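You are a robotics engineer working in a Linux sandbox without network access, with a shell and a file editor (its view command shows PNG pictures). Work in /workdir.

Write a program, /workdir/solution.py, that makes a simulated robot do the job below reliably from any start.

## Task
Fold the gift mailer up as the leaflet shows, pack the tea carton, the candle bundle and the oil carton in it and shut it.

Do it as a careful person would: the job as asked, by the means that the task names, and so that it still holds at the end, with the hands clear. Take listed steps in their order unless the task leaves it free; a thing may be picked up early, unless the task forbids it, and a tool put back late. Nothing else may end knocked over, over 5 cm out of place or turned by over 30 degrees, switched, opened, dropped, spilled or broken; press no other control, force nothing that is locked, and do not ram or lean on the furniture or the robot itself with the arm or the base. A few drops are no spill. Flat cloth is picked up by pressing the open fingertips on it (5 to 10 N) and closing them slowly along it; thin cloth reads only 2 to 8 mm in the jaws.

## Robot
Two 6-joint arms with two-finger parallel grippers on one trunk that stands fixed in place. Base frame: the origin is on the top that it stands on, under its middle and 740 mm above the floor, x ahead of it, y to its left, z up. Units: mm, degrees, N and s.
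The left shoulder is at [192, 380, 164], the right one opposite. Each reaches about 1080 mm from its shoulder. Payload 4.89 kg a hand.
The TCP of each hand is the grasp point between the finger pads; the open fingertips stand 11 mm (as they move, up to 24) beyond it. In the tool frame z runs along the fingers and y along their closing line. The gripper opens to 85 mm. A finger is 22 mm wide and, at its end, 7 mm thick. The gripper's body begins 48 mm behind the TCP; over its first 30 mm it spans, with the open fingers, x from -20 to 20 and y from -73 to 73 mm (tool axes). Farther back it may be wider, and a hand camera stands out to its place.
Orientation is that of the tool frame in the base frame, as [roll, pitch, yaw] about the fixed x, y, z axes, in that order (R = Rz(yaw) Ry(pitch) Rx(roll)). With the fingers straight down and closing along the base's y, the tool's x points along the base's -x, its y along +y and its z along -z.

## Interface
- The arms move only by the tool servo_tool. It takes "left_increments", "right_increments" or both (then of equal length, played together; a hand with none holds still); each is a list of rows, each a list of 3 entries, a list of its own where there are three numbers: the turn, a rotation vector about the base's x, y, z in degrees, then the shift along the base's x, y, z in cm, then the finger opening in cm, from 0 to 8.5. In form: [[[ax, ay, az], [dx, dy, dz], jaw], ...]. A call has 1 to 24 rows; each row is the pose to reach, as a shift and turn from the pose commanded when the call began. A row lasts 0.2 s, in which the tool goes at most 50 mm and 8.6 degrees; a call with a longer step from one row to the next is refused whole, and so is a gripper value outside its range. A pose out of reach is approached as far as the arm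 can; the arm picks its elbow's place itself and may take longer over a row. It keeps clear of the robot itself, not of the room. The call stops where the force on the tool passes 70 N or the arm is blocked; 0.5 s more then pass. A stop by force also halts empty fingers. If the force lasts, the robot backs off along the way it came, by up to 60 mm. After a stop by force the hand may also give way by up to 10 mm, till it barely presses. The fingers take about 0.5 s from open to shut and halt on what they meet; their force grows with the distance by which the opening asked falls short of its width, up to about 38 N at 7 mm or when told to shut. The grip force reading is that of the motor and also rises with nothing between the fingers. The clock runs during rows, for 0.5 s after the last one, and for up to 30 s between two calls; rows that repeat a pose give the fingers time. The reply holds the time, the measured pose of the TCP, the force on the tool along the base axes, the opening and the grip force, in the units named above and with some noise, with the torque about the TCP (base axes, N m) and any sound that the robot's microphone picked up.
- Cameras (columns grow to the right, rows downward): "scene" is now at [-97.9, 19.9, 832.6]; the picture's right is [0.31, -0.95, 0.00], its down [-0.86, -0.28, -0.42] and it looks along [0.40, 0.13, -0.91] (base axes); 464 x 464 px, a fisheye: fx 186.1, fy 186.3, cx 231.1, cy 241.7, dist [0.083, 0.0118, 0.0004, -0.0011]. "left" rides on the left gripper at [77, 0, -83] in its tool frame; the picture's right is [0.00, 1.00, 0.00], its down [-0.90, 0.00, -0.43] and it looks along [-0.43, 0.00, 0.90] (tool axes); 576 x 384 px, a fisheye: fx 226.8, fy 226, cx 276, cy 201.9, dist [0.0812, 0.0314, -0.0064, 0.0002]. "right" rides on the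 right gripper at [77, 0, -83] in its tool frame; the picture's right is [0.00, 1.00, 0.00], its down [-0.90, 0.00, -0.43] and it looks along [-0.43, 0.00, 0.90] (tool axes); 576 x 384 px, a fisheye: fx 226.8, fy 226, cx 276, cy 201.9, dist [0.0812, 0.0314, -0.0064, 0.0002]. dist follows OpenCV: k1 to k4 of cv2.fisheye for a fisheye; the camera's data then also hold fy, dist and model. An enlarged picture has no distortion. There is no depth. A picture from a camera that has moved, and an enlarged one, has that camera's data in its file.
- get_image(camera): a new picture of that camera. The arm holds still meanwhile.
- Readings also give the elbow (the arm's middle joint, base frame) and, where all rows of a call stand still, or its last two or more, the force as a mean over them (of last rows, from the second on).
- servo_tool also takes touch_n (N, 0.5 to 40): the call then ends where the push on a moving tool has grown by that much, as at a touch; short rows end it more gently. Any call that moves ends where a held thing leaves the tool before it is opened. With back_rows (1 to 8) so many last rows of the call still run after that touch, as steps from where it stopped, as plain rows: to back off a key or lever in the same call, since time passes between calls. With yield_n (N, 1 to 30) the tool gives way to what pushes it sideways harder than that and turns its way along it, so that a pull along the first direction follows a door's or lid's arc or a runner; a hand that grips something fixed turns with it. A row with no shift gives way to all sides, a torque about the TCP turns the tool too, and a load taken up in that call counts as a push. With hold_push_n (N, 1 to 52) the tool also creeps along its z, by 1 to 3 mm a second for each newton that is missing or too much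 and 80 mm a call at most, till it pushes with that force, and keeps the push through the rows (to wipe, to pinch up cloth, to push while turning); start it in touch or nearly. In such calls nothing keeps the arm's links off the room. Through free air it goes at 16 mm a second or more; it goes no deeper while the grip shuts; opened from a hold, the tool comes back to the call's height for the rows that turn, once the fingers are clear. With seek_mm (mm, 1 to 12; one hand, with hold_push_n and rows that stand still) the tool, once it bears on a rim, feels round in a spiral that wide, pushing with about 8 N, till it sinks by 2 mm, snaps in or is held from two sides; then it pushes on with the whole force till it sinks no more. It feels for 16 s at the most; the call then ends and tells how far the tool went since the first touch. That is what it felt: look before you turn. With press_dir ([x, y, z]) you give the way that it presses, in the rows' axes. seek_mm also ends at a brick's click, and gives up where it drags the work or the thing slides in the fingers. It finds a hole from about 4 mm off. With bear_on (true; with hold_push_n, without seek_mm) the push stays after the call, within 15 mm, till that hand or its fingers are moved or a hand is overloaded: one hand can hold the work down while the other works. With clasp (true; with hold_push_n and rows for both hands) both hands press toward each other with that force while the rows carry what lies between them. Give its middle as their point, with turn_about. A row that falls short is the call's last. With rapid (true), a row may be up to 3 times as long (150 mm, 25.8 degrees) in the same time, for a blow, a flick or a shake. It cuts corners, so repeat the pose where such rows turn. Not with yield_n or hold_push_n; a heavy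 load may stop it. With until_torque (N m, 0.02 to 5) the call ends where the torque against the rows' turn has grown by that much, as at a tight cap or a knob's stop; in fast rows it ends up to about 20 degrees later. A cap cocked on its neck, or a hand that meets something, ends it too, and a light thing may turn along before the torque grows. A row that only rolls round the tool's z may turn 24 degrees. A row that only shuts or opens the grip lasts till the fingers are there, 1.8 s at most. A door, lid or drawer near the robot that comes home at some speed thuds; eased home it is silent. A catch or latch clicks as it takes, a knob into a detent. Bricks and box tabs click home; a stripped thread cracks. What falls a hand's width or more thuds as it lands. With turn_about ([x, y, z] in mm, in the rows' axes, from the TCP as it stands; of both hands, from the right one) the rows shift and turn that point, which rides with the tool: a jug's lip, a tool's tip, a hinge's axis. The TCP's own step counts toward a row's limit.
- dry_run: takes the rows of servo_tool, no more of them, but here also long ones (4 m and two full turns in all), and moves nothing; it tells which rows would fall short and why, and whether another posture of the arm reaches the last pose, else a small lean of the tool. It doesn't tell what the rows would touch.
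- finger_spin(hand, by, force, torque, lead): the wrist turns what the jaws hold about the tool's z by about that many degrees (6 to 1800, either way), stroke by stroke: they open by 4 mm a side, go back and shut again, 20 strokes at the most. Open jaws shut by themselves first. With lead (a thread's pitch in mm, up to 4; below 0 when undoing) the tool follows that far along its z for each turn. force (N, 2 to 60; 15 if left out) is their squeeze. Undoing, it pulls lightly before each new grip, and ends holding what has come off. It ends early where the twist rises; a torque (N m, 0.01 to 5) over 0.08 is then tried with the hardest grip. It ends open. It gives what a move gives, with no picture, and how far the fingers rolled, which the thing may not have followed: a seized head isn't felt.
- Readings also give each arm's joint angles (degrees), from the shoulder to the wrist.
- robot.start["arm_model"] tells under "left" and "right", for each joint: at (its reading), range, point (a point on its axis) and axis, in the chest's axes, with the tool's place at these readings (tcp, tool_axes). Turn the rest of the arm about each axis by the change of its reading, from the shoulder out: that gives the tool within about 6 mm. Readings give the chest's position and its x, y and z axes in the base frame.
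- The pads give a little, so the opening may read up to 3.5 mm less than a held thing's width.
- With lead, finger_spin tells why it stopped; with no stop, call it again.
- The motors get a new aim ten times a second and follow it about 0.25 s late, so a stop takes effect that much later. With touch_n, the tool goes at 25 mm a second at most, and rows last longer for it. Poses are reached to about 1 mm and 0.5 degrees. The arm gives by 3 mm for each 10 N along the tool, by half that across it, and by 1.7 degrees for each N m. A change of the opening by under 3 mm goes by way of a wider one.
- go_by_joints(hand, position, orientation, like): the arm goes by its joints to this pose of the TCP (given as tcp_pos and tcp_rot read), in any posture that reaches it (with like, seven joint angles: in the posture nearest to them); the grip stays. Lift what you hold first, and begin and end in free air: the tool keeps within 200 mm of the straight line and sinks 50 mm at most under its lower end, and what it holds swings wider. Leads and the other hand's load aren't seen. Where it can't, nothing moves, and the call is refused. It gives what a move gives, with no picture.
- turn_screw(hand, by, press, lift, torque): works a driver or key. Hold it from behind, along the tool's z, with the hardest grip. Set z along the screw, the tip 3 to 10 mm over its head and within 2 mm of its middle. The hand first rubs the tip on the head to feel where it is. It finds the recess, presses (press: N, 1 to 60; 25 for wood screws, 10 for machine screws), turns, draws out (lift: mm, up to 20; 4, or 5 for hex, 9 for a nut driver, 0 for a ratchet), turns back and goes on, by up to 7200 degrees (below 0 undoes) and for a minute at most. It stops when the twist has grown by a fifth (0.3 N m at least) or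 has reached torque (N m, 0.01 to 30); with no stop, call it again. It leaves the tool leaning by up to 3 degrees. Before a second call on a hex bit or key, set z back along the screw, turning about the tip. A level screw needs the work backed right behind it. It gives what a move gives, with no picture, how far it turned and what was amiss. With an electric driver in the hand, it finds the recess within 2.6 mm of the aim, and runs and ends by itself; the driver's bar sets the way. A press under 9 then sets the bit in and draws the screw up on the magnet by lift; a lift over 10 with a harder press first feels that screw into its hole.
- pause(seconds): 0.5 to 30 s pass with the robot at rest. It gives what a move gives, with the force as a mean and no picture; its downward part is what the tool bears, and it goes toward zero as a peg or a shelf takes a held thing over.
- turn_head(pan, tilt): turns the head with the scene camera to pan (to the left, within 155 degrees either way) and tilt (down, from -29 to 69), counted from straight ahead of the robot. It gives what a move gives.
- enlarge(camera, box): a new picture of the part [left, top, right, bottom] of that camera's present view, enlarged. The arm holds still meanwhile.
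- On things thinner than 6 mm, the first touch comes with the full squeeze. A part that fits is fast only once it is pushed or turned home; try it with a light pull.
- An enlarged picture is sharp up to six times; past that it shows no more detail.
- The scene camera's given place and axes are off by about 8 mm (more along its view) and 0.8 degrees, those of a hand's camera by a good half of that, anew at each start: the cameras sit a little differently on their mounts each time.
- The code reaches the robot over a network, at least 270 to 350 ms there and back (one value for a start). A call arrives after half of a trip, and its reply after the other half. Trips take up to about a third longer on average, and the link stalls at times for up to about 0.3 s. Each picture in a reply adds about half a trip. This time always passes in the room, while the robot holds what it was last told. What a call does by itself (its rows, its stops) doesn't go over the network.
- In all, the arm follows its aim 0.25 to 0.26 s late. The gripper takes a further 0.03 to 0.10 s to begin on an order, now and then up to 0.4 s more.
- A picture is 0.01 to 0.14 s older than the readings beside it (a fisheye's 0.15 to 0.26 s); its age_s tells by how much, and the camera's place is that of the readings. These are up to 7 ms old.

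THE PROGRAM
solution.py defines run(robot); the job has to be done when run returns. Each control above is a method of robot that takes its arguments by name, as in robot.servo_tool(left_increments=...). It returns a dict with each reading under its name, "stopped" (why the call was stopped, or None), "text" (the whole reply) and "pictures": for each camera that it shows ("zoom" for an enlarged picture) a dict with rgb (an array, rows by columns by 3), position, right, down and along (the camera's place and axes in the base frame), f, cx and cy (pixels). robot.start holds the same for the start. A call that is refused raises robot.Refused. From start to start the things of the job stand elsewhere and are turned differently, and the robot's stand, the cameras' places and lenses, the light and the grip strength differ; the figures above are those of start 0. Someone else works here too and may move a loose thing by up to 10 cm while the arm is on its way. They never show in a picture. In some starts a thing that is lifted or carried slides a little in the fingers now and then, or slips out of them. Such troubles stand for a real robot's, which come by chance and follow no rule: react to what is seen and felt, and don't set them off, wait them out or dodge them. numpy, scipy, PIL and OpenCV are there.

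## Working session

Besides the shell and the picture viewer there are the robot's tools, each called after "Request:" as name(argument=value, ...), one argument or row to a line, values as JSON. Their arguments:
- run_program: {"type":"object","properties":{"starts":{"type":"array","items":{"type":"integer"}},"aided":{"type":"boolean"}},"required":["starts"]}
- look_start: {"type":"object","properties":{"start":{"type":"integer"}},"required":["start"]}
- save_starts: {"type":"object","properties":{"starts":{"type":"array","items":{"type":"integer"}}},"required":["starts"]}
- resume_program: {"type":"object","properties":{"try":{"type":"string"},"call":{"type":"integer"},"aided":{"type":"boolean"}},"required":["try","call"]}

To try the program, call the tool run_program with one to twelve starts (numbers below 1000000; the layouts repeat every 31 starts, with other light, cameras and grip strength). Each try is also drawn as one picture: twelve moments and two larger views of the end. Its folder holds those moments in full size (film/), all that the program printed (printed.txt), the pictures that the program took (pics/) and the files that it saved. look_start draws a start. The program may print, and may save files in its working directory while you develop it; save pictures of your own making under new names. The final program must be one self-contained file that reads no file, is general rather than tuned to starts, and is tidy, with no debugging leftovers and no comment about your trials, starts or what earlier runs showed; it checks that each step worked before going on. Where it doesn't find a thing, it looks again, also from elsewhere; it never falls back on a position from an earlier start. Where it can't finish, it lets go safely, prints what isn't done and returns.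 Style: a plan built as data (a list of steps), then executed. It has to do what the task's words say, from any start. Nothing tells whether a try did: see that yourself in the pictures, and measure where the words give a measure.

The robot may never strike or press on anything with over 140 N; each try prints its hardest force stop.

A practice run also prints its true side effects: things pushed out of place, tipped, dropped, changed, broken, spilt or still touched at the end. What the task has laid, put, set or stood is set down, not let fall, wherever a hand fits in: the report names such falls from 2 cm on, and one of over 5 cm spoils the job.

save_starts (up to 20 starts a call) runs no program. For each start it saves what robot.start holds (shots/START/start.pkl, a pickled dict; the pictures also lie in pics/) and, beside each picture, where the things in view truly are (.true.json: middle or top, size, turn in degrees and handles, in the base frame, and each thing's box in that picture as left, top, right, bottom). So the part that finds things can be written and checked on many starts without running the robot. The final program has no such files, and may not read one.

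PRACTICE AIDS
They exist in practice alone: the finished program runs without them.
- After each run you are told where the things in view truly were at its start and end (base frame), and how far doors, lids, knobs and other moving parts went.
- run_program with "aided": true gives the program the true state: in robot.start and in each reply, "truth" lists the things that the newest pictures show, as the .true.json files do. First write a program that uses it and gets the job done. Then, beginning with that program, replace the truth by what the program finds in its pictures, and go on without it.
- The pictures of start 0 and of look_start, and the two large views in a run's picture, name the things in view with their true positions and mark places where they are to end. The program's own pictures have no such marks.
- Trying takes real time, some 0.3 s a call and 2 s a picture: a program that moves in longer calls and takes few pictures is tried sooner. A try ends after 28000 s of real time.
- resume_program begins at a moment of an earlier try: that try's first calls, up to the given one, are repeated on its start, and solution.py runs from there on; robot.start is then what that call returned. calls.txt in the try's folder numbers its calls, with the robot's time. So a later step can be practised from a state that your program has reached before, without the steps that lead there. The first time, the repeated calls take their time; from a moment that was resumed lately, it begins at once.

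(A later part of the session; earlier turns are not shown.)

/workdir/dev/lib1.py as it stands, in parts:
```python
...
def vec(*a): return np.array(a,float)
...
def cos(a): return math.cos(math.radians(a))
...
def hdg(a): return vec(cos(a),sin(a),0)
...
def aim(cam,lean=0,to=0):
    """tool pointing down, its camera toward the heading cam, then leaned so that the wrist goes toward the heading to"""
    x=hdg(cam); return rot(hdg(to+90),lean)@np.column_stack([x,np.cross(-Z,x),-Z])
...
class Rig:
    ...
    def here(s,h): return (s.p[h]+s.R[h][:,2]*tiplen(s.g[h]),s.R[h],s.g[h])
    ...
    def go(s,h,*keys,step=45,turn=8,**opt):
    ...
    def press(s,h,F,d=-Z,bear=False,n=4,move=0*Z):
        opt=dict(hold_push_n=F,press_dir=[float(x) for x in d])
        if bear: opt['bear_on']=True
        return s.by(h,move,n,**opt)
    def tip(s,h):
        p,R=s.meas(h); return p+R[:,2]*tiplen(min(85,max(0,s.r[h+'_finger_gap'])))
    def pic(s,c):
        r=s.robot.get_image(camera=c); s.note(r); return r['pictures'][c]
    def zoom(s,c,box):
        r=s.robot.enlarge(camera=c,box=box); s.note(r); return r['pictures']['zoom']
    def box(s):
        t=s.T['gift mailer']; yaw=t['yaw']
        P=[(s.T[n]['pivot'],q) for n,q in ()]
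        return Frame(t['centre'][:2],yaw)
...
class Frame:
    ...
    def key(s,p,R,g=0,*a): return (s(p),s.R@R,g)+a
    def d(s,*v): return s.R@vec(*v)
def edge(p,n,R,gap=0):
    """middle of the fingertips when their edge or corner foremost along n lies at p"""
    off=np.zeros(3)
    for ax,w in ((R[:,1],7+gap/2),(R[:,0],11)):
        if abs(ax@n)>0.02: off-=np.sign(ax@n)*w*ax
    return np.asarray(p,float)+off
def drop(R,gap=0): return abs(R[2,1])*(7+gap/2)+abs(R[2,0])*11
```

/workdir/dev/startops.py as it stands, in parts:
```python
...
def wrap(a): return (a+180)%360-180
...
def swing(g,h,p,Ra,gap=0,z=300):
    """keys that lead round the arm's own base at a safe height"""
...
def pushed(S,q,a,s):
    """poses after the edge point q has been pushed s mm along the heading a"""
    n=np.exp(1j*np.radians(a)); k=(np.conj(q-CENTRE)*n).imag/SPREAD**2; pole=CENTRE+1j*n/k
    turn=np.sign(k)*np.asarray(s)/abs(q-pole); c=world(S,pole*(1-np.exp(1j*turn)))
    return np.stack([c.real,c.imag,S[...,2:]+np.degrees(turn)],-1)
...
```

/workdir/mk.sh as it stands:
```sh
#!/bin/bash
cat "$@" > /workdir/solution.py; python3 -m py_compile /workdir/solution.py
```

Request:
run_program(
  starts=[9,22,29,16],
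  aided=true,
)

```text
start 9: the program ran to its end; ended at 308 s after 107 calls; force stops 0; side effects: none; picture: runs/053_start9/film.png
truly, at the start (base frame, mm): gift mailer middle [332.0, 233.0, 2.0], turned 114.0 degrees; tea carton middle [236.0, 669.0, 18.0], turned 79.0 degrees; gift mailer inside top [328.0, 232.0, 3.0], turned 114.0 degrees; candle bundle middle [392.0, 634.0, 18.0], turned 74.0 degrees; oil carton middle [314.0, 652.0, 20.0], turned 79.0 degrees; gift mailer left inner wall middle [416.0, 45.0, 2.0], turned to 0.0 degrees (shut 90.0, open 0.0); gift mailer left wall top middle [401.0, 78.0, 2.0], turned to 0.0 degrees (shut 90.0, open 0.0); gift mailer left outer wall middle [386.0, 112.0, 2.0], turned to 0.0 degrees (shut 90.0, open 0.0); gift mailer left front ear middle [468.0, 160.0, 2.0], turned to -0.0 degrees (shut 90.0, open 0.0); gift mailer left back ear middle [296.0, 83.0, 2.0], turned to 0.0 degrees (shut 90.0, open 0.0); gift mailer front wall middle [418.0, 272.0, 2.0], turned to 0.0 degrees (shut 90.0, open 0.0); gift mailer left lid wing middle [204.0, 53.0, 2.0], turned to 0.0 degrees (shut 90.0, open 0.0); gift mailer back wall middle [244.0, 194.0, 2.0], turned to -0.0 degrees (shut 90.0, open 0.0); order board middle [319.0, 651.0, 4.0], turned 77.0 degrees; gift mailer lid middle [159.0, 155.0, 2.0], turned to 0.0 degrees (shut 90.0, open 0.0)
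truly, at the end (base frame, mm): gift mailer middle [315.0, -1.0, 2.0], turned -90.0 degrees; tea carton middle [236.0, 669.0, 18.0], turned 79.0 degrees; gift mailer inside top [319.0, -1.0, 3.0], turned -90.0 degrees; order board middle [319.0, 651.0, 4.0], turned 77.0 degrees
truly, parts that move: gift mailer left inner wall turns from 90 (shut) to 0 (open) degrees: 0 at the start, 0 to 0 on the way, -0 at the end; gift mailer left wall top turns from 90 (shut) to 0 (open) degrees: 0 at the start, -0.1 to 0 on the way, -0.1 at the end; gift mailer left outer wall turns from 90 (shut) to 0 (open) degrees: 0 at the start, 0 to 0.7 on the way, 0.1 at the end; gift mailer left front ear turns from 90 (shut) to 0 (open) degrees: -0 at the start, -26 to -0 on the way, -11.3 at the end; gift mailer left back ear turns from 90 (shut) to 0 (open) degrees: 0 at the start, -73.4 to 0 on the way, -40.4 at the end; gift mailer front wall turns from 90 (shut) to 0 (open) degrees: 0 at the start, 0 to 146 on the way, 86 at the end; gift mailer left lid wing turns from 90 (shut) to 0 (open) degrees: 0 at the start, 0 to 0.1 on the way, 0.1 at the end; gift mailer back wall turns from 90 (shut) to 0 (open) degrees: -0 at the start, -0 to 159.7 on the way, 82.2 at the end
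5 R:10.3,-684.8,329.2 F(0.7,0.3,0.5) g0 | 289,-16,2 y0 t0 FW=86 LFE=-11 RFE=-11
[82] hold t=230.2 L:34.6,299.7,200.3 F(0.3,0.2,-0.3) g0 R:-34.0,-36.8,5.4 F(-4.6,-4.7,36.5) g0 | 289,-16,2 y0 t0 FW=78 LFE=-11 RFE=-11
[85] table t=235.2 L:34.5,326.6,0.1 F(-1.6,0.2,3.5) g0 R:-33.8,-36.7,5.5 F(-4.9,-5.4,39.0) g0 | 289,-16,2 y0 t0 FW=78 LFE=-11 RFE=-11
[86] edge t=237.2 L:34.5,316.6,0.1 F(-2.5,8.6,3.1) g0 R:-33.8,-36.6,5.5 F(-4.9,-4.3,38.2) g0 | 289,-16,2 y0 t0 FW=78 LFE=-11 RFE=-11
[88] lifted t=244.3 L:34.5,279.5,57.1 F(-0.3,-0.4,-0.6) g0 R:-33.6,-36.9,5.4 F(-4.2,-6.0,39.6) g0 | 289,-16,2 y0 t0 FW=78 LFE=-11 RFE=-11 TF=14
[89] let go t=246.0 L:34.9,333.8,44.2 F(-0.2,-0.2,-0.4) g0 R:-33.6,-36.8,5.4 F(-3.7,-5.8,39.7) g0 | 289,-16,2 y0 t0 FW=78 LFE=-11 RFE=-11 TF=14
[90] under t=249.3 L:30.8,308.6,12.0 F(4.0,27.1,9.2) g0 R:-33.7,-38.9,5.4 F(-4.9,-10.7,39.9) g0 | 289,-20,2 y0 t0 FW=78 LFE=-11 LOW=1 RFE=-11 TF=19
[91] arc t=254.4 L:33.8,26.1,230.2 F(0.0,0.8,0.3) g0 R:-33.6,-38.5,5.4 F(-4.5,-9.9,39.9) g0 | 289,-19,2 y0 t0 BW=85 FW=78 LFE=-11 LOW=1 L=12 RFE=-11 TF=22
[93] in t=261.5 L:35.3,68.0,48.0 F(-1.3,3.2,-0.8) g0 R:-33.4,-37.9,5.5 F(-3.4,-8.4,38.9) g0 | 290,-19,2 y0 t0 BW=84 FW=78 LFE=-11 LOW=1 L=2 TF=16
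[94] over short 4.9 t=266.7 L:36.5,9.4,29.8 F(0.6,12.3,20.0) g0 R:-33.2,-37.9,5.6 F(-4.7,-9.6,38.3) g0 | 290,-19,2 y0 t0 BW=152 FW=78 LBE=-44 LFE=-11 L=-53 RBE=-44 RFE=-11
[95] over short -2.1 t=268.4 L:36.3,6.0,23.6 F(2.2,7.3,16.7) g0 R:-33.2,-37.9,5.6 F(-4.3,-8.8,38.9) g0 | 290,-19,2 y0 t0 BW=159 FW=78 LBE=-71 LFE=-11 L=-63 RBE=-71 RFE=-11
[96] dwell t=274.2 L:36.4,5.9,23.2 F(1.7,6.4,15.4) g0 R:-33.2,-37.8,5.6 F(-4.5,-8.9,39.0) g0 | 290,-19,2 y0 t0 BW=160 FW=78 LBE=-73 LFE=-11 L=-64 RBE=-73 RFE=-11
[98] off t=280.8 L:35.5,300.6,301.6 F(-0.5,-0.3,0.4) g0 R:-33.1,-37.6,5.5 F(-3.1,-6.5,40.1) g0 | 290,-19,2 y-1 t0 BW=88 FW=78 LBE=-40 LFE=-11 L=-32 RFE=-11
[103] pinched t=295.1 L:-3.4,718.5,328.6 F(-1.1,0.5,-0.1) g0 R:-0.6,-62.1,35.3 F(-1.3,1.7,-0.5) g3 | 290,-20,2 y-1 t0 BW=85 FW=90 LBE=-40 LFE=-11 L=-33 RBE=-40 RFE=-11
[104] carried t=299.6 L:-699.4,-15.9,328.7 F(0.1,0.3,-0.1) g0 R:0.8,-61.6,35.3 F(0.0,0.2,-0.1) g3 | 315,-1,2 y-90 t0 BW=82 FW=90 LBE=-40 LFE=-11 L=-33 RBE=-40 RFE=-11
[105] released t=302.0 L:-699.4,-15.9,328.6 F(0.2,-0.5,0.6) g0 R:-0.2,-62.7,160.5 F(0.1,1.0,-0.6) g45 | 315,-1,2 y-90 t0 BW=82 FW=86 LBE=-40 LFE=-11 L=-33 RFE=-11 TF=12
[107] end t=307.7 L:-3.2,718.3,328.6 F(-0.3,0.5,-0.4) g0 R:22.9,-680.5,328.9 F(0.4,0.7,0.7) g0 | 315,-1,2 y-90 t0

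start 22: the program ran to its end; ended at 130 s after 42 calls; force stops 1, the hardest at 70 N; side effects: none; picture: runs/053_start22/film.png
truly, at the start (base frame, mm): gift mailer middle [36.0, -175.0, 2.0], turned -80.0 degrees; tea carton middle [418.0, -441.0, 18.0], turned -87.0 degrees; gift mailer inside top [40.0, -174.0, 3.0], turned -80.0 degrees; candle bundle middle [258.0, -443.0, 18.0], turned -92.0 degrees; oil carton middle [338.0, -442.0, 20.0], turned -87.0 degrees; mailer leaflet middle [500.0, -85.0, 133.0], turned -88.0 degrees; gift mailer tuck flap middle [312.0, -129.0, 2.0], turned to -0.0 degrees (shut 90.0, open 0.0); gift mailer lid middle [223.0, -144.0, 2.0], turned to 0.0 degrees (shut 90.0, open 0.0); gift mailer left lid wing middle [205.0, -33.0, 2.0], turned to 0.0 degrees (shut 90.0, open 0.0); gift mailer right lid wing middle [242.0, -254.0, 2.0], turned to 0.0 degrees (shut 90.0, open 0.0)
truly, at the end (base frame, mm): gift mailer middle [72.0, -105.0, 2.0], turned -13.0 degrees; tea carton middle [418.0, -441.0, 18.0], turned -87.0 degrees; gift mailer inside top [73.0, -101.0, 3.0], turned -13.0 degrees; candle bundle middle [258.0, -443.0, 18.0], turned -92.0 degrees; oil carton middle [338.0, -442.0, 20.0], turned -87.0 degrees; gift mailer right inner wall middle [273.0, -151.0, 2.0], turned to 0.1 degrees (shut 90.0, open 0.0); gift mailer right wall top middle [238.0, -143.0, 2.0], turned to -0.1 degrees (shut 90.0, open 0.0); gift mailer right front ear middle [170.0, -224.0, 2.0], turned to 0.0 degrees (shut 90.0, open 0.0); gift mailer right outer wall middle [201.0, -135.0, 2.0], turned to 0.0 degrees (shut 90.0, open 0.0); gift mailer right back ear middle [213.0, -41.0, 2.0], turned to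 0.0 degrees (shut 90.0, open 0.0); gift mailer front wall middle [51.0, -197.0, 2.0], turned to 0.1 degrees (shut 90.0, open 0.0); order board middle [333.0, -442.0, 4.0], turned -89.0 degrees; gift mailer back wall middle [94.0, -11.0, 2.0], turned to -0.0 degrees (shut 90.0, open 0.0); gift mailer right lid wing middle [225.0, 55.0, 2.0], turned to 0.0 degrees (shut 90.0, open 0.0); mailer leaflet middle [500.0, -85.0, 133.0], turned -88.0 degrees; gift mailer lid middle [115.0, 80.0, 2.0], turned to 0.0 degrees (shut 90.0, open 0.0)
truly, parts that move: gift mailer tuck flap turns from 90 (shut) to 0 (open) degrees: -0 at the start, -0 to -0 on the way, 0 at the end; gift mailer lid turns from 90 (shut) to 0 (open) degrees: 0 at the start, 0 to 0 on the way, 0 at the end; gift mailer left lid wing turns from 90 (shut) to 0 (open) degrees: 0 at the start, 0 to 0 on the way, -0 at the end; gift mailer right lid wing turns from 90 (shut) to 0 (open) degrees: 0 at the start, 0 to 0 on the way, 0 at the end; gift mailer right back ear turns from 90 (shut) to 0 (open) degrees: 0 at the start, 0 to 0 on the way, 0 at the end; gift mailer right wall top turns from 90 (shut) to 0 (open) degrees: 0 at the start, -0.1 to 0 on the way, -0.1 at the end; gift mailer right outer wall turns from 90 (shut) to 0 (open) degrees: 0 at the start, 0 to 0 on the way, 0 at the end; gift mailer back wall turns from 90 (shut) to 0 (open) degrees: -0 at the start, -0 to -0 on the way, -0 at the end
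[  36. -175.  -80.] -135
plan 196 3 [187.  59.  47.]
push right (137+171j) 147 320.0 to [ 59. -82.   0.] -22
[10] low t=20.1 L:-815.6,412.6,330.5 F(-0.2,0.3,1.2) g0 R:159.7,157.7,2.2 F(-0.2,0.0,0.1) g0 | 36,-175,2 y-80 t0 
[11] pushed t=25.4 L:-713.1,543.4,330.6 F(0.7,0.1,0.7) g0 R:143.1,167.1,0.1 F(-0.2,0.6,-0.1) g0 | 46,-159,2 y-69 t0 
[12] pushed t=31.0 L:-541.6,683.3,330.5 F(0.6,-0.2,-0.1) g0 R:142.9,166.9,0.1 F(0.5,-0.7,-0.5) g0 | 54,-136,2 y-55 t0 
[13] pushed t=35.5 L:-392.9,757.4,330.5 F(-0.5,-1.0,0.2) g0 R:143.4,167.0,0.1 F(0.1,0.2,-0.3) g0 | 57,-118,2 y-44 t0 
[14] pushed t=39.9 L:-232.8,802.1,330.5 F(0.4,0.4,-0.4) g0 R:142.2,167.4,-0.1 F(-0.4,1.0,0.5) g0 | 55,-101,2 y-33 t0 
[15] pushed t=44.1 L:-67.2,815.7,330.6 F(-1.2,0.7,-0.5) g0 R:143.1,167.1,-0.1 F(0.8,-2.5,4.5) g0 | 51,-84,2 y-23 t0 
[ 51. -84. -23.] -79
plan 142 2 [182.  55.  46.]
push right (205-56j) 90 256.0 to [98.  0.  0.] 20
[21] low t=61.2 L:-76.4,819.0,330.5 F(-0.1,-1.3,-0.7) g0 R:207.4,-82.2,0.6 F(-1.2,-1.0,3.6) g0 | 51,-84,2 y-23 t0 
[22] pushed t=66.6 L:63.6,798.4,330.5 F(0.5,-0.5,-0.3) g0 R:204.4,-63.1,2.9 F(0.3,-0.1,2.5) g0 | 58,-79,2 y-20 t0 
[ 58. -79. -20.] -72
plan 150 3 [167.  26.  46.]
push left (-117+229j) -65 32.0 to [  64. -109.    0.] -18
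[28] low t=85.0 L:-128.2,253.2,0.8 F(0.1,2.2,3.5) g0 R:438.1,-501.0,328.9 F(-0.3,-0.3,0.2) g0 | 58,-79,2 y-20 t0 
[29] pushed t=88.7 L:-120.4,235.5,-0.2 F(-0.5,0.0,1.4) g0 R:401.8,-492.4,328.9 F(0.3,0.1,0.4) g0 | 65,-111,2 y-17 t0 
[  65. -111.  -17.] -105
plan 108 2 [153.  11.  42.]
push right (205-56j) 90 256.0 to [103. -22.   0.] 26
[35] low t=107.2 L:-12.4,842.8,331.7 F(-0.2,-0.1,0.1) g0 R:204.9,-82.2,0.2 F(-0.5,-0.8,4.1) g0 | 65,-111,2 y-17 t0 
[36] pushed t=112.7 L:130.9,809.7,331.7 F(0.3,-0.1,0.0) g0 R:205.4,-62.7,2.9 F(-1.0,-0.5,1.9) g0 | 72,-105,2 y-13 t0 
[  72. -105.  -13.] -108
plan 111 2 [151.  23.  46.]
push right (205-56j) 90 256.0 to [104. -14.   0.] 30
[41] low t=128.2 L:40.9,834.3,331.7 F(1.0,0.3,0.8) g0 R:206.0,-81.8,0.0 F(-0.5,-0.8,3.8) g0 | 72,-105,2 y-13 t0 
STOP stopped in row 7 (right hand): the force on the tool passed its limit at 70 N (the readings are from after the stop); the commanded pose is now the me
[42] stop t=130.2 L:299.6,698.7,331.7 F(0.4,0.2,-0.3) g0 R:256.9,-213.4,-0.2 F(-0.7,0.2,1.0) g0 | 72,-105,2 y-13 t0 
ABORT force

start 29: the program ran to its end; ended at 24 s after 11 calls; force stops 1, the hardest at 70 N; side effects: none; picture: runs/053_start29/film.png
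truly, at the start (base frame, mm): gift mailer middle [198.0, 299.0, 2.0], turned -175.0 degrees; tea carton middle [204.0, 659.0, 18.0], turned 75.0 degrees; gift mailer inside top [198.0, 295.0, 3.0], turned -175.0 degrees; candle bundle middle [357.0, 612.0, 18.0], turned 70.0 degrees; oil carton middle [280.0, 635.0, 20.0], turned 75.0 degrees; gift mailer left lid wing middle [327.0, 120.0, 2.0], turned to 0.0 degrees (shut 90.0, open 0.0); order board middle [285.0, 634.0, 4.0], turned 73.0 degrees; gift mailer tuck flap middle [224.0, 21.0, 2.0], turned to -0.0 degrees (shut 90.0, open 0.0); gift mailer left back ear middle [329.0, 217.0, 2.0], turned to 0.0 degrees (shut 90.0, open 0.0); gift mailer lid middle [215.0, 110.0, 2.0], turned to 0.0 degrees (shut 90.0, open 0.0); gift mailer back wall middle [207.0, 204.0, 2.0], turned to -0.0 degrees (shut 90.0, open 0.0); gift mailer left wall top middle [367.0, 315.0, 2.0], turned to 0.0 degrees (shut 90.0, open 0.0); gift mailer left outer wall middle [330.0, 311.0, 2.0], turned to 0.0 degrees (shut 90.0, open 0.0); gift mailer left inner wall middle [404.0, 318.0, 2.0], turned to 0.0 degrees (shut 90.0, open 0.0); gift mailer right lid wing middle [103.0, 100.0, 2.0], turned to 0.0 degrees (shut 90.0, open 0.0)
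truly, at the end (base frame, mm): gift mailer middle [201.0, 296.0, 2.0], turned -173.0 degrees; tea carton middle [204.0, 659.0, 18.0], turned 75.0 degrees; gift mailer inside top [202.0, 292.0, 3.0], turned -173.0 degrees; candle bundle middle [357.0, 612.0, 18.0], turned 70.0 degrees; oil carton middle [280.0, 635.0, 20.0], turned 75.0 degrees; gift mailer right lid wing middle [114.0, 94.0, 2.0], turned to -0.0 degrees (shut 90.0, open 0.0); gift mailer right back ear middle [92.0, 187.0, 2.0], turned to 0.0 degrees (shut 90.0, open 0.0); gift mailer lid middle [225.0, 108.0, 2.0], turned to 0.0 degrees (shut 90.0, open 0.0); gift mailer back wall middle [213.0, 202.0, 2.0], turned to -0.0 degrees (shut 90.0, open 0.0); gift mailer right outer wall middle [70.0, 280.0, 2.0], turned to 0.0 degrees (shut 90.0, open 0.0); gift mailer right wall top middle [33.0, 275.0, 2.0], turned to 0.0 degrees (shut 90.0, open 0.0); gift mailer right inner wall middle [-4.0, 270.0, 2.0], turned to -0.0 degrees (shut 90.0, open 0.0); gift mailer tuck flap middle [237.0, 19.0, 2.0], turned to -0.0 degrees (shut 90.0, open 0.0); gift mailer left lid wing middle [337.0, 122.0, 2.0], turned to 0.0 degrees (shut 90.0, open 0.0); gift mailer left back ear middle [335.0, 219.0, 2.0], turned to 0.0 degrees (shut 90.0, open 0.0); gift mailer front wall middle [189.0, 391.0, 2.0], turned to 0.0 degrees (shut 90.0, open 0.0)
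truly, parts that move: gift mailer left lid wing turns from 90 (shut) to 0 (open) degrees: 0 at the start, 0 to 0 on the way, 0 at the end; gift mailer tuck flap turns from 90 (shut) to 0 (open) degrees: -0 at the start, -0 to -0 on the way, -0 at the end; gift mailer left back ear turns from 90 (shut) to 0 (open) degrees: 0 at the start, 0 to 0 on the way, 0 at the end; gift mailer lid turns from 90 (shut) to 0 (open) degrees: 0 at the start, 0 to 0 on the way, 0 at the end; gift mailer back wall turns from 90 (shut) to 0 (open) degrees: -0 at the start, -0 to -0 on the way, -0 at the end; gift mailer left wall top turns from 90 (shut) to 0 (open) degrees: 0 at the start, 0 to 0 on the way, 0 at the end; gift mailer left outer wall turns from 90 (shut) to 0 (open) degrees: 0 at the start, 0 to 0 on the way, 0 at the end; gift mailer left inner wall turns from 90 (shut) to 0 (open) degrees: 0 at the start, 0 to 0 on the way, 0 at the end
[ 198.  299. -175.] -390
plan 265 5 [ 242.   24. -319.]
push left (137+171j) 147 32.0 to [205. 292.   0.] -169
[10] low t=20.6 L:157.6,157.3,-0.1 F(-0.5,-1.5,3.7) g0 R:-14.8,1005.3,329.6 F(-0.7,0.1,0.1) g0 | 198,299,2 y-175 t0 
STOP stopped in row 10 (left hand): the force on the tool passed its limit at 70 N (the readings are from after the stop); the commanded pose is now the me
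[11] stop t=23.4 L:80.2,112.2,-0.1 F(0.2,-0.2,0.8) g0 R:300.4,-701.2,329.6 F(-0.8,-0.2,-0.8) g0 | 201,296,2 y-173 t0 
ABORT force

start 16: the program ran to its end; ended at 305 s after 105 calls; force stops 0; side effects: none; picture: runs/053_start16/film.png
truly, at the start (base frame, mm): gift mailer middle [251.0, 420.0, 2.0], turned 160.0 degrees; tea carton middle [187.0, 670.0, 18.0], turned -99.0 degrees; gift mailer inside top [249.0, 416.0, 3.0], turned 160.0 degrees; candle bundle middle [30.0, 702.0, 18.0], turned -104.0 degrees; oil carton middle [109.0, 686.0, 20.0], turned -99.0 degrees; gift mailer left lid wing middle [292.0, 203.0, 2.0], turned to 0.0 degrees (shut 90.0, open 0.0); order board middle [104.0, 687.0, 4.0], turned -101.0 degrees; gift mailer left back ear middle [334.0, 290.0, 2.0], turned to 0.0 degrees (shut 90.0, open 0.0); gift mailer left inner wall middle [445.0, 350.0, 2.0], turned to 0.0 degrees (shut 90.0, open 0.0); gift mailer right front ear middle [167.0, 550.0, 2.0], turned to -0.0 degrees (shut 90.0, open 0.0); gift mailer front wall middle [283.0, 510.0, 2.0], turned to 0.0 degrees (shut 90.0, open 0.0); gift mailer left wall top middle [410.0, 363.0, 2.0], turned to 0.0 degrees (shut 90.0, open 0.0); gift mailer left outer wall middle [375.0, 375.0, 2.0], turned to 0.0 degrees (shut 90.0, open 0.0); gift mailer tuck flap middle [156.0, 157.0, 2.0], turned to -0.0 degrees (shut 90.0, open 0.0); gift mailer lid middle [186.0, 242.0, 2.0], turned to 0.0 degrees (shut 90.0, open 0.0); gift mailer left front ear middle [398.0, 467.0, 2.0], turned to -0.0 degrees (shut 90.0, open 0.0)
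truly, at the end (base frame, mm): gift mailer middle [315.0, 1.0, 2.0], turned -90.0 degrees; tea carton middle [187.0, 670.0, 18.0], turned -99.0 degrees; gift mailer inside top [319.0, 2.0, 3.0], turned -90.0 degrees; candle bundle middle [30.0, 702.0, 18.0], turned -104.0 degrees; oil carton middle [109.0, 686.0, 20.0], turned -99.0 degrees; order board middle [104.0, 687.0, 4.0], turned -101.0 degrees
truly, parts that move: gift mailer left lid wing turns from 90 (shut) to 0 (open) degrees: 0 at the start, 0 to 0.1 on the way, 0.1 at the end; gift mailer left back ear turns from 90 (shut) to 0 (open) degrees: 0 at the start, -72 to 0.1 on the way, -39.6 at the end; gift mailer left inner wall turns from 90 (shut) to 0 (open) degrees: 0 at the start, -0.1 to 0 on the way, -0.1 at the end; gift mailer right front ear turns from 90 (shut) to 0 (open) degrees: -0 at the start, -28 to -0 on the way, -12.8 at the end; gift mailer front wall turns from 90 (shut) to 0 (open) degrees: 0 at the start, 0 to 147.2 on the way, 86.7 at the end; gift mailer left wall top turns from 90 (shut) to 0 (open) degrees: 0 at the start, -0.1 to 0 on the way, -0.1 at the end; gift mailer left outer wall turns from 90 (shut) to 0 (open) degrees: 0 at the start, 0 to 0.7 on the way, 0.1 at the end; gift mailer tuck flap turns from 90 (shut) to 0 (open) degrees: -0 at the start, -0 to 22.5 on the way, 11.7 at the end
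1,0.1) g0 R:-35.3,-38.1,5.4 F(-5.0,-4.6,36.6) g0 | 291,-16,2 y0 t0 FW=78 LFE=-13 RFE=-13
[82] table t=230.9 L:34.1,325.4,0.0 F(-0.6,-0.2,4.3) g0 R:-35.2,-38.0,5.4 F(-4.6,-3.5,38.6) g0 | 291,-16,2 y0 t0 FW=78 LFE=-13 RFE=-13
[83] edge t=232.8 L:34.5,316.6,0.0 F(-1.1,4.6,4.3) g0 R:-35.2,-38.0,5.4 F(-5.1,-3.9,39.2) g0 | 291,-16,2 y0 t0 FW=78 LFE=-13 RFE=-13
[84] edge t=234.1 L:34.5,316.0,0.0 F(-0.8,7.7,2.9) g0 R:-35.2,-38.0,5.4 F(-5.2,-4.9,38.2) g0 | 291,-16,2 y0 t0 FW=78 LFE=-13 RFE=-13
[86] lifted t=241.1 L:34.2,277.9,57.5 F(-0.8,0.7,0.6) g0 R:-35.0,-38.2,5.4 F(-4.8,-5.6,39.3) g0 | 292,-17,2 y0 t0 FW=78 LFE=-13 RFE=-13 TF=14
[87] let go t=242.8 L:34.2,332.8,44.9 F(-0.5,0.5,0.1) g0 R:-35.0,-38.2,5.4 F(-4.8,-5.6,39.3) g0 | 292,-17,2 y0 t0 FW=78 LFE=-13 RFE=-13 TF=14
[88] under t=246.1 L:30.1,309.1,11.9 F(4.0,29.8,9.0) g0 R:-34.8,-39.7,5.5 F(-3.2,-10.4,40.0) g0 | 292,-19,2 y0 t0 FW=78 LFE=-13 LOW=1 RFE=-13 TF=19
[89] arc t=250.9 L:33.7,25.4,230.2 F(0.0,0.4,2.3) g0 R:-34.7,-39.3,5.4 F(-3.6,-9.9,39.6) g0 | 292,-19,2 y0 t0 BW=85 FW=78 LFE=-13 LOW=1 L=13 RFE=-13 TF=22
[91] in t=257.9 L:34.4,68.7,48.9 F(-2.7,2.3,0.6) g0 R:-34.3,-38.8,5.4 F(-3.9,-8.1,39.8) g0 | 292,-19,2 y0 t0 BW=84 FW=78 LFE=-13 LOW=1 L=3 TF=16
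[92] over short 5.4 t=263.1 L:34.4,10.4,30.0 F(-2.6,16.3,20.9) g0 R:-34.1,-38.8,5.4 F(-3.6,-8.3,39.3) g0 | 293,-19,2 y-1 t0 BW=151 FW=78 LBE=-40 LFE=-13 L=-51 RBE=-40
[93] over short -1.8 t=264.8 L:34.4,7.0,23.5 F(-1.2,9.0,14.1) g0 R:-34.1,-38.8,5.4 F(-3.7,-9.6,38.6) g0 | 293,-19,2 y-1 t0 BW=159 FW=78 LBE=-70 LFE=-13 L=-62 RBE=-70 RFE=-13
[94] dwell t=270.7 L:34.5,6.8,23.1 F(-1.0,8.1,14.2) g0 R:-34.1,-38.8,5.4 F(-3.0,-8.8,39.6) g0 | 293,-19,2 y-1 t0 BW=159 FW=78 LBE=-72 LFE=-13 L=-63 RBE=-72 RFE=-13
[96] off t=277.1 L:35.4,299.4,300.7 F(-0.8,0.3,-1.3) g0 R:-34.0,-38.5,5.3 F(-2.0,-8.6,38.9) g0 | 293,-18,2 y-1 t0 BW=88 FW=78 LBE=-40 LFE=-13 L=-32 RFE=-13
[101] pinched t=291.4 L:-4.0,717.7,329.0 F(0.2,-0.7,0.3) g0 R:0.2,-62.7,34.8 F(-0.5,0.2,0.0) g3 | 292,-19,2 y-1 t0 BW=84 FW=90 LBE=-40 LFE=-13 L=-32 RBE=-40 RFE=-13
[102] carried t=295.9 L:-699.6,-14.5,329.0 F(-0.3,0.5,-0.2) g0 R:-0.9,-61.9,35.3 F(-0.6,-0.3,1.0) g3 | 315,2,2 y-90 t0 BW=83 FW=90 LBE=-40 LFE=-13 L=-32 RBE=-40 RFE=-13
[103] released t=298.5 L:-699.5,-14.5,329.0 F(0.1,-0.3,0.0) g0 R:-0.7,-62.4,160.6 F(-0.1,0.0,0.7) g45 | 315,1,2 y-90 t0 BW=83 FW=87 LFE=-13 L=-32 RBE=-40 RFE=-13 TF=12
[105] end t=304.2 L:-3.9,717.7,329.0 F(-0.1,-0.2,0.6) g0 R:20.5,-683.5,329.0 F(-0.0,0.4,0.3) g0 | 315,1,2 y-90 t0
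```

```bash
cd /workdir; for s in 9 16; do grep -n "^push\|low\|pushed\|STOP\|^\[ *[0-9]*\. " runs/053_start$s/printed.txt | cut -c1-150 | sed 's/ t0.*//' ; done; for s in 22 29; do grep -h "^push\|low\|pushed\|STOP" runs/05[01]_start$s/printed.txt 2>/dev/null| cut -c1-150; done; ls runs/053_start9 | head -30
```

```text
1:[332. 233. 114.] -177
3:push left (152-92j) 180 96.0 to [349. 175.   0.] 98
4:[10] low t=17.8 L:178.2,-92.3,-0.0 F(0.0,0.0,2.8) g0 R:-839.2,408.8,330.8 F(0.2,0.1,-0.2) g0 | 332,233,2 y114
5:[11] pushed t=22.4 L:160.0,-91.9,2.8 F(0.6,1.2,4.2) g0 R:-857.6,290.7,330.8 F(-0.3,-0.0,0.4) g0 | 341,208,2 y107
6:[341. 208. 107.] -156
8:push left (238+0j) 180 224.0 to [356.  12.   0.] 82
9:[16] low t=34.8 L:265.7,0.1,3.3 F(0.4,1.2,4.0) g0 R:-856.3,304.8,330.8 F(-0.6,1.0,-1.1) g0 | 341,208,2 y107
10:[17] pushed t=39.2 L:245.3,-0.1,2.1 F(1.9,0.9,3.5) g0 R:-841.7,237.4,330.8 F(0.3,-0.4,0.3) g0 | 347,172,2 y103
11:[18] pushed t=43.7 L:244.6,0.0,3.1 F(0.1,-0.3,-0.1) g0 R:-809.9,139.0,330.8 F(-0.3,-0.1,0.3) g0 | 352,136,2 y97
12:[352. 136.  97.] -126
14:push left (238+0j) 180 128.0 to [352.  23.   0.] 83
15:[23] low t=56.9 L:264.1,-0.5,0.6 F(0.1,-0.0,3.5) g0 R:-823.4,153.6,330.8 F(0.3,-0.3,0.6) g0 | 352,136,2 y97
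16:[24] pushed t=62.4 L:244.6,0.1,2.9 F(1.6,1.8,4.4) g0 R:-779.5,53.5,330.8 F(-0.8,-0.9,-0.4) g0 | 354,96,2 y92
17:[354.  96.  92.] -111
19:push left (205+56j) 270 96.0 to [386.  74.   0.] 75
20:[29] low t=76.8 L:205.4,82.9,0.6 F(0.3,1.2,3.0) g0 R:-793.6,81.8,330.8 F(-1.0,0.3,0.0) g0 | 354,96,2 y92
21:[30] pushed t=81.0 L:205.2,62.5,2.8 F(0.1,1.5,5.6) g0 R:-789.2,-18.8,330.8 F(0.6,-0.0,0.7) g0 | 370,86,2 y84
22:[370.  87.  84.] -104
24:push left (-205-56j) 90 256.0 to [274.  87.   0.] 41
25:[36] low t=98.3 L:-205.6,-82.9,-0.2 F(0.7,0.6,4.7) g0 R:-790.0,-12.5,330.8 F(-0.6,-0.2,0.1) g0 | 370,87,2 y84
26:[37] pushed t=103.8 L:-204.7,-63.8,-0.1 F(0.8,-2.5,4.4) g0 R:-760.5,-179.7,330.8 F(-0.4,-0.4,0.2) g0 | 345,83,2 y74
27:[38] pushed t=108.2 L:-205.7,-62.8,0.1 F(0.4,-1.7,3.0) g0 R:-700.6,-338.4,330.8 F(0.0,0.0,-0.8) g0 | 319,83,2 y64
28:[39] pushed t=112.7 L:-204.6,-62.9,0.1 F(0.2,-1.6,2.5) g0 R:-612.3,-483.3,330.8 F(0.3,-0.8,-0.3) g0 | 295,89,2 y54
29:[40] pushed t=117.1 L:-204.5,-62.8,-0.1 F(-0.1,-1.6,2.1) g0 R:-498.6,-609.2,330.8 F(1.1,-0.1,-0.3) g0 | 272,99,2 y44
30:[272.  99.  44.] 33
1:[251. 420. 160.] -315
3:push left (152-92j) 180 288.0 to [378. 298.   0.] 112
4:[10] low t=19.4 L:179.3,-102.0,5.7 F(0.5,1.2,1.6) g0 R:-428.8,1035.2,330.5 F(0.5,-0.6,0.5) g0 | 251,420,2 y160
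5:[11] pushed t=23.6 L:158.6,-92.0,4.5 F(1.7,1.7,4.4) g0 R:-522.9,978.5,330.5 F(-0.4,0.1,-0.3) g0 | 274,405,2 y154
6:[12] pushed t=28.1 L:158.7,-92.1,2.5 F(2.5,0.7,4.2) g0 R:-649.8,873.4,330.5 F(0.0,0.6,0.6) g0 | 305,383,2 y144
7:[13] pushed t=32.5 L:159.0,-91.6,0.3 F(0.3,-1.2,-0.4) g0 R:-755.9,747.4,330.5 F(-0.1,0.1,-0.5) g0 | 332,356,2 y134
8:[14] pushed t=37.0 L:159.3,-91.8,-0.0 F(1.2,0.3,2.9) g0 R:-838.0,604.6,330.5 F(-0.2,0.1,-0.6) g0 | 353,325,2 y124
9:[15] pushed t=41.5 L:159.3,-92.0,0.1 F(0.5,1.1,4.9) g0 R:-893.4,449.5,330.5 F(0.2,0.8,0.0) g0 | 368,291,2 y114
10:[369. 291. 114.] -177
12:push right (-137+171j) 33 160.0 to [325. 314.   0.] 85
13:[21] low t=57.4 L:400.8,-103.0,330.1 F(-0.5,0.0,0.2) g0 R:-159.2,156.8,-0.1 F(-1.0,0.9,3.4) g0 | 369,291,2 y114
14:[22] pushed t=61.6 L:403.8,-62.0,330.1 F(-0.1,0.4,0.7) g0 R:-143.5,166.8,0.0 F(-0.2,-1.3,3.4) g0 | 357,298,2 y107
15:[23] pushed t=66.0 L:398.4,-0.5,330.1 F(0.5,-0.4,0.0) g0 R:-143.0,167.3,0.0 F(-1.8,-1.6,3.0) g0 | 340,310,2 y97
16:[24] pushed t=70.5 L:381.3,58.9,330.1 F(0.3,0.5,0.7) g0 R:-142.1,167.1,-0.1 F(-1.4,-1.0,2.9) g0 | 326,325,2 y87
19:[326. 325.  87.] -96
21:push left (238+0j) 180 320.0 to [227.  64.   0.] 51
22:[32] low t=89.3 L:265.3,0.7,0.1 F(0.3,-0.7,1.7) g0 R:-1026.5,-27.4,329.8 F(0.6,-0.1,0.4) g0 | 326,325,2 y87
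23:[33] pushed t=95.0 L:244.8,-0.2,-0.0 F(0.9,0.5,0.9) g0 R:-963.2,-143.9,329.8 F(-0.7,-0.0,-1.1) g0 | 317,272,2 y80
24:[34] pushed t=100.4 L:245.6,0.3,-0.0 F(1.2,1.6,4.0) g0 R:-858.6,-286.1,329.8 F(-0.5,-0.1,0.0) g0 | 295,206,2 y71
25:[35] pushed t=104.9 L:244.9,-0.3,0.2 F(-0.6,-0.3,-0.2) g0 R:-766.4,-381.2,329.8 F(-0.1,-0.2,0.2) g0 | 273,158,2 y64
26:[36] pushed t=109.1 L:245.2,-0.1,-0.1 F(0.4,-0.1,0.7) g0 R:-663.6,-464.8,329.8 F(0.3,-0.3,0.9) g0 | 248,114,2 y58
27:[37] pushed t=113.5 L:244.8,0.1,-0.0 F(1.0,0.7,2.5) g0 R:-551.9,-535.9,329.8 F(1.2,-0.2,0.2) g0 | 217,71,2 y50
28:[217.  71.  50.] 15
push right (137+171j) 147 320.0 to [ 59. -82.   0.] -22
[6] low t=17.6 L:-815.5,412.4,330.9 F(0.4,-0.2,-0.8) g0 R:156.5,160.2,3.6 F(-1.0,-0.5,0.4) g0 | 36,-175,2 y-80 t0 
[8] pushed t=26.1 L:-67.3,815.5,330.9 F(0.5,0.1,-0.3) g0 R:142.0,168.1,0.9 F(0.9,-0.4,1.0) g0 | 53,-81,2 y-23 t0 
push right (205-56j) 90 256.0 to [100.   3.   0.] 20
[14] low t=42.1 L:-77.2,815.5,330.6 F(0.3,-0.2,0.0) g0 R:206.5,-77.2,1.0 F(-0.1,0.2,-1.0) g0 | 53,-81,2 y-23 t0 
STOP stopped in row 7 (right hand): the force on the tool passed its limit at 70 N (the readings are from after the stop); the commanded pose is now t
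push right (137+171j) 147 320.0 to [ 59. -82.   0.] -22
[6] low t=17.9 L:-815.6,412.6,330.5 F(0.5,-1.0,0.9) g0 R:155.5,160.0,2.0 F(0.0,-2.7,8.6) g0 | 36,-175,2 y-80 t0 
STOP stopped in row 9 (right hand): the force on the tool passed its limit at 70 N (the readings are from after the stop); the commanded pose is now t
push left (-205-56j) 90 288.0 to [214. 192.   0.] -223
[5] low t=15.0 L:-205.7,-77.1,0.1 F(-0.8,0.6,0.0) g0 R:-14.8,1005.4,329.7 F(-0.6,-0.3,-0.2) g0 | 198,299,2 y-175 t0 
[7] pushed t=22.7 L:-205.8,-63.5,0.6 F(-0.9,-0.1,-0.7) g0 R:-674.2,592.9,329.7 F(-0.1,-0.1,0.0) g0 | 194,193,2 y140 t0 
push left (152+92j) 180 128.0 to [285. 128.   0.] 149
[13] low t=40.6 L:173.3,101.8,4.5 F(-0.7,0.5,-0.7) g0 R:-656.1,616.3,329.3 F(0.2,0.1,-1.3) g0 | 194,193,2 y140 t0 
[14] pushed t=44.5 L:158.2,91.9,2.9 F(0.9,-0.6,6.4) g0 R:-441.3,702.2,329.4 F(0.2,-0.2,-0.9) g0 | 260,159,2 y150 t0 
push left (-205-56j) 90 288.0 to [211.  63.   0.] 102
[20] low t=61.6 L:-206.5,-77.8,0.8 F(0.4,-0.2,-0.3) g0 R:-465.9,723.8,329.2 F(0.4,0.8,0.2) g0 | 259,159,2 y150 t0 
[22] pushed t=69.4 L:-204.2,-64.1,0.5 F(1.1,-0.7,-1.0) g0 R:-765.5,69.0,329.2 F(0.2,-0.6,-0.3) g0 | 191,78,2 y106 t0 
push left (117+229j) 245 224.0 to [388.  -2.   0.] 89
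[29] low t=89.3 L:125.0,249.8,1.1 F(-0.4,0.5,-1.4) g0 R:-778.9,109.6,329.1 F(-0.0,-0.4,-0.3) g0 | 191,78,2 y106 t0 
STOP stopped in row 23 (left hand): the force on the tool passed its limit at 70 N (the readings are from after the stop); the commanded pose is now t
calls.txt
film
film.png
pics
printed.txt
snap_004.json
snap_005.json
snap_006.json
snap_007.json
snap_008.json
snap_014.json
snap_021.json
snap_027.json
snap_033.json
snap_044.json
snap_047.json
snap_050.json
snap_053.json
snap_059.json
snap_074.json
snap_079.json
snap_083.json
snap_101.json
snap_107.json
solution.py
```

```bash
cd /workdir && sed -n 36,42p runs/053_start22/calls.txt | cut -c1-150; cat > dev/e8.py <<'E'
def run(robot):
    g=Rig(robot); h=R; g.wide=None
    g.pic('scene'); B=g.box(); first=True
    for name,dc,lean,gap in (('corner',45,0,0),('xface',90,0,0),('fwd25',0,25,0),('pad',0,-8,60),('plain',0,0,0)):
        out=[]
        for i in range(6):
            q,a=((205-56j,90),(205+56j,270))[i%2]; s=56; B=g.box()
            P=[Frame(x[:2],x[2]) for x in pushed(np.array([B.c[0],B.c[1],B.yaw]),q,a,np.linspace(0,s,4))]
            E=vec(q.real,q.imag,0); n=hdg(a); Ra=aim(180+dc,lean,a)
            def K(F,back,z,st=45):
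                if gap: p=E-n*back+n*gap/2*cos(lean)
                else: p=edge(E-n*back,n,Ra)
                p[2]=z+drop(Ra,gap); return F.key(p,Ra,gap,st)
            try:
                g.go(h,*(swing(g,h,*K(B,15,110)[:2],0,200) if first else []),K(B,15,25),K(B,15,5,12),K(B,15,2,3)); first=False
                g.press(h,2.5,n=5); dz=g.here(h)[0][2]-drop(Ra,gap); z0=g.tip(h)[2]
                g.go(h,*[K(F,0,dz,4) for F in P],hold_push_n=2.5,press_dir=[0,0,-1])
                out.append(f"{g.tip(h)[2]-z0:.1f}/{wrap(g.box().yaw-B.yaw):.0f}")
            except Abort: out.append('SPIKE')
            p,Rr,_=g.here(h); g.go(h,(p-B.d(*n)*4+Z*8,Rr,gap,6),(p+Z*25,Rr,gap))
        print(name,out,g.box().c,g.box().yaw)
E
./mk.sh dev/lib1.py dev/ops.py dev/startops.py dev/e8.py
```

```text
36 112.7 s servo_tool
37 114.5 s servo_tool
38 120.2 s servo_tool
39 120.5 s enlarge
40 126.3 s servo_tool
41 128.2 s servo_tool
42 130.2 s servo_tool
```

Request:
resume_program(
  try="053_start22",
  call=38,
  aided=true,
)

```text
start 22: the program ran to its end; ended at 335 s after 133 calls; force stops 0; side effects: none; picture: runs/054_start22/film.png
truly, at the start (base frame, mm): gift mailer middle [36.0, -175.0, 2.0], turned -80.0 degrees; tea carton middle [418.0, -441.0, 18.0], turned -87.0 degrees; gift mailer inside top [40.0, -174.0, 3.0], turned -80.0 degrees; candle bundle middle [258.0, -443.0, 18.0], turned -92.0 degrees; oil carton middle [338.0, -442.0, 20.0], turned -87.0 degrees; mailer leaflet middle [500.0, -85.0, 133.0], turned -88.0 degrees; gift mailer tuck flap middle [312.0, -129.0, 2.0], turned to -0.0 degrees (shut 90.0, open 0.0); gift mailer lid middle [223.0, -144.0, 2.0], turned to 0.0 degrees (shut 90.0, open 0.0); gift mailer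 left lid wing middle [205.0, -33.0, 2.0], turned to 0.0 degrees (shut 90.0, open 0.0); gift mailer right lid wing middle [242.0, -254.0, 2.0], turned to 0.0 degrees (shut 90.0, open 0.0)
truly, at the end (base frame, mm): gift mailer middle [16.0, -143.0, 2.0], turned -41.0 degrees; tea carton middle [418.0, -441.0, 18.0], turned -87.0 degrees; gift mailer inside top [19.0, -140.0, 3.0], turned -41.0 degrees; candle bundle middle [258.0, -443.0, 18.0], turned -92.0 degrees; oil carton middle [338.0, -442.0, 20.0], turned -87.0 degrees; gift mailer right inner wall middle [172.0, -279.0, 2.0], turned to 0.0 degrees (shut 90.0, open 0.0); gift mailer right wall top middle [144.0, -255.0, 2.0], turned to -0.0 degrees (shut 90.0, open 0.0); gift mailer right back ear middle [170.0, -153.0, 2.0], turned to 0.0 degrees (shut 90.0, open 0.0); gift mailer right outer wall middle [116.0, -230.0, 2.0], turned to 0.0 degrees (shut 90.0, open 0.0); gift mailer right lid wing middle [226.0, -74.0, 2.0], turned to 0.0 degrees (shut 90.0, open 0.0); gift mailer right front ear middle [47.0, -295.0, 2.0], turned to 0.0 degrees (shut 90.0, open 0.0); gift mailer back wall middle [79.0, -71.0, 2.0], turned to -0.0 degrees (shut 90.0, open 0.0); gift mailer lid middle [140.0, 0.0, 2.0], turned to 0.0 degrees (shut 90.0, open 0.0); order board middle [333.0, -442.0, 4.0], turned -89.0 degrees; gift mailer front wall middle [-46.0, -215.0, 2.0], turned to 0.1 degrees (shut 90.0, open 0.0); gift mailer tuck flap middle [199.0, 68.0, 2.0], turned to 0.0 degrees (shut 90.0, open 0.0)
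truly, parts that move: gift mailer tuck flap turns from 90 (shut) to 0 (open) degrees: -0 at the start, -0 to -0 on the way, 0 at the end; gift mailer lid turns from 90 (shut) to 0 (open) degrees: 0 at the start, 0 to 0 on the way, 0 at the end; gift mailer left lid wing turns from 90 (shut) to 0 (open) degrees: 0 at the start, 0 to 0 on the way, -0 at the end; gift mailer right lid wing turns from 90 (shut) to 0 (open) degrees: 0 at the start, 0 to 0 on the way, 0 at the end; gift mailer right back ear turns from 90 (shut) to 0 (open) degrees: 0 at the start, 0 to 0 on the way, 0 at the end; gift mailer right wall top turns from 90 (shut) to 0 (open) degrees: 0 at the start, -0.1 to 0 on the way, -0 at the end; gift mailer right outer wall turns from 90 (shut) to 0 (open) degrees: 0 at the start, 0 to 0 on the way, 0 at the end; gift mailer back wall turns from 90 (shut) to 0 (open) degrees: -0 at the start, -0 to -0 on the way, -0 at the end
s the arm can row 1 (row 1: the arm would meet the robot's body; short by 4.0 mm and 1.0 degrees)
SHORT right hand out of reach, approached as far as the arm can row 4 (row 4: the arm would meet the robot's body; short by 1.0 mm and 0.0 degrees)
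pad ['0.0/0', '-0.4/-1', '-1.7/0', '-0.1/0', '-1.0/0', '0.4/0'] [  16. -143.    0.] -41.0
SHORT right hand out of reach, approached as far as the arm can row 1 (row 1: the arm would meet the robot's body; short by 18.0 mm and 1.0 degrees)
SHORT right hand out of reach, approached as far as the arm can row 3 (row 3: the arm would meet the robot's body; short by 0.0 mm and 0.0 degrees)
SHORT right hand out of reach, approached as far as the arm can row 1 (row 1: the arm would meet the robot's body; short by 3.0 mm and 0.0 degrees)
SHORT right hand out of reach, approached as far as the arm can row 3 (row 3: the arm would meet the robot's body; short by 3.0 mm and 0.0 degrees)
SHORT right hand out of reach, approached as far as the arm can row 1 (row 1: the arm would meet the robot's body; short by 16.0 mm and 1.0 degrees)
SHORT right hand out of reach, approached as far as the arm can row 1 (row 1: the arm would meet the robot's body; short by 0.0 mm and 0.0 degrees)
SHORT right hand out of reach, approached as far as the arm can row 1 (row 1: the arm would meet the robot's body; short by 4.0 mm and 0.0 degrees)
SHORT right hand out of reach, approached as far as the arm can row 1 (row 1: the arm would meet the robot's body; short by 4.0 mm and 0.0 degrees)
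SHORT right hand out of reach, approached as far as the arm can row 3 (row 3: the arm would meet the robot's body; short by 2.0 mm and 0.0 degrees)
SHORT right hand out of reach, approached as far as the arm can row 1 (row 1: the arm would meet the robot's body; short by 14.0 mm and 0.0 degrees)
SHORT right hand out of reach, approached as far as the arm can row 1 (row 1: the arm would meet the robot's body; short by 0.0 mm and 0.0 degrees)
SHORT right hand out of reach, approached as far as the arm can row 1 (row 1: the arm would meet the robot's body; short by 4.0 mm and 0.0 degrees)
SHORT right hand out of reach, approached as far as the arm can row 1 (row 1: the arm would meet the robot's body; short by 4.0 mm and 0.0 degrees)
SHORT right hand out of reach, approached as far as the arm can row 2 (row 2: the arm would meet the robot's body; short by 1.0 mm and 0.0 degrees)
plain ['-7.5/0', '0.1/0', '0.0/0', '-0.1/0', '0.0/0', '0.2/0'] [  16. -143.    0.] -41.0
```

```bash
cd /workdir && grep -v SHORT runs/054_start22/printed.txt | cut -c1-200; grep -c SHORT runs/054_start22/printed.txt; head -12 runs/054_start22/printed.txt | cut -c1-200
```

```text
corner ['2.8/2', '-0.1/-10', '-12.6/0', '-0.1/-9', '-5.3/0', '0.2/-9'] [  17. -143.    0.] -40.0
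STOP stopped in row 2 (right hand): the arm was blocked (arm near the robot's body); the commanded pose is now the measured one
STOP stopped in row 2 (right hand): the arm was blocked (arm near the robot's body); the commanded pose is now the measured one
STOP stopped in row 1 (right hand): the arm was blocked (arm near the robot's body); the commanded pose is now the measured one
xface ['0.0/0', '0.1/0', '-0.3/0', '0.1/0', '0.0/0', '-0.1/0'] [  17. -143.    0.] -40.0
fwd25 ['-9.7/0', '0.0/0', '-7.5/0', '0.0/0', '0.1/0', '-0.1/0'] [  17. -143.    0.] -40.0
STOP stopped in row 1 (right hand): the arm was blocked (arm near the robot's body); the commanded pose is now the measured one
pad ['0.0/0', '-0.4/-1', '-1.7/0', '-0.1/0', '-1.0/0', '0.4/0'] [  16. -143.    0.] -41.0
plain ['-7.5/0', '0.1/0', '0.0/0', '-0.1/0', '0.0/0', '0.2/0'] [  16. -143.    0.] -41.0
61
SHORT right hand out of reach, approached as far as the arm can row 4 (row 4: the arm would meet the robot's body; short by 12.0 mm and 0.0 degrees)
SHORT right hand out of reach, approached as far as the arm can row 1 (row 1: the arm would meet the robot's body; short by 0.0 mm and 0.0 degrees)
SHORT right hand out of reach, approached as far as the arm can row 3 (row 3: the arm would meet the robot's body; short by 35.0 mm and 0.0 degrees)
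SHORT right hand out of reach, approached as far as the arm can row 3 (row 3: the arm would meet the robot's body; short by 0.0 mm and 0.0 degrees)
SHORT right hand out of reach, approached as far as the arm can row 1 (row 1: the arm would meet the robot's body; short by 4.0 mm and 0.0 degrees)
corner ['2.8/2', '-0.1/-10', '-12.6/0', '-0.1/-9', '-5.3/0', '0.2/-9'] [  17. -143.    0.] -40.0
SHORT right hand out of reach, approached as far as the arm can row 2 (row 2: the arm would meet the robot's body; short by 27.0 mm and 8.0 degrees)
SHORT right hand out of reach, approached as far as the arm can row 2 (row 2: the arm would meet the robot's body; short by 0.0 mm and 0.0 degrees)
SHORT right hand out of reach, approached as far as the arm can row 1 (row 1: the arm would meet the robot's body; short by 3.0 mm and 1.0 degrees)
STOP stopped in row 2 (right hand): the arm was blocked (arm near the robot's body); the commanded pose is now the measured one
STOP stopped in row 2 (right hand): the arm was blocked (arm near the robot's body); the commanded pose is now the measured one
SHORT right hand out of reach, approached as far as the arm can row 4 (row 4: the arm would meet the robot's body; short by 2.0 mm and 0.0 degrees)
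```

View /workdir/runs/053_start22/pics/039_zoom.png

```text
The path /workdir/runs/053_start22/pics/039_zoom.png does not exist. Please provide a valid path.
```

```bash
cd /workdir && ls runs/053_start22/pics | grep png | tr '\n' ' '; python3 - <<'E'
from PIL import Image
import glob
f=sorted(glob.glob('runs/053_start22/pics/*zoom.png'))[3:]
ims=[Image.open(x).convert('RGB') for x in f]
W=Image.new('RGB',(464*3,464*2))
for i,im in enumerate(ims[:6]): W.paste(im,(464*(i%3),464*(i//3)))
W.save('pics/t1.png')
E
```

```text
000_left.png 000_right.png 000_scene.png 005_scene.png 006_zoom.png 007_zoom.png 008_zoom.png 009_zoom.png 026_zoom.png 035_zoom.png 046_zoom.png 055_zoom.png 
```

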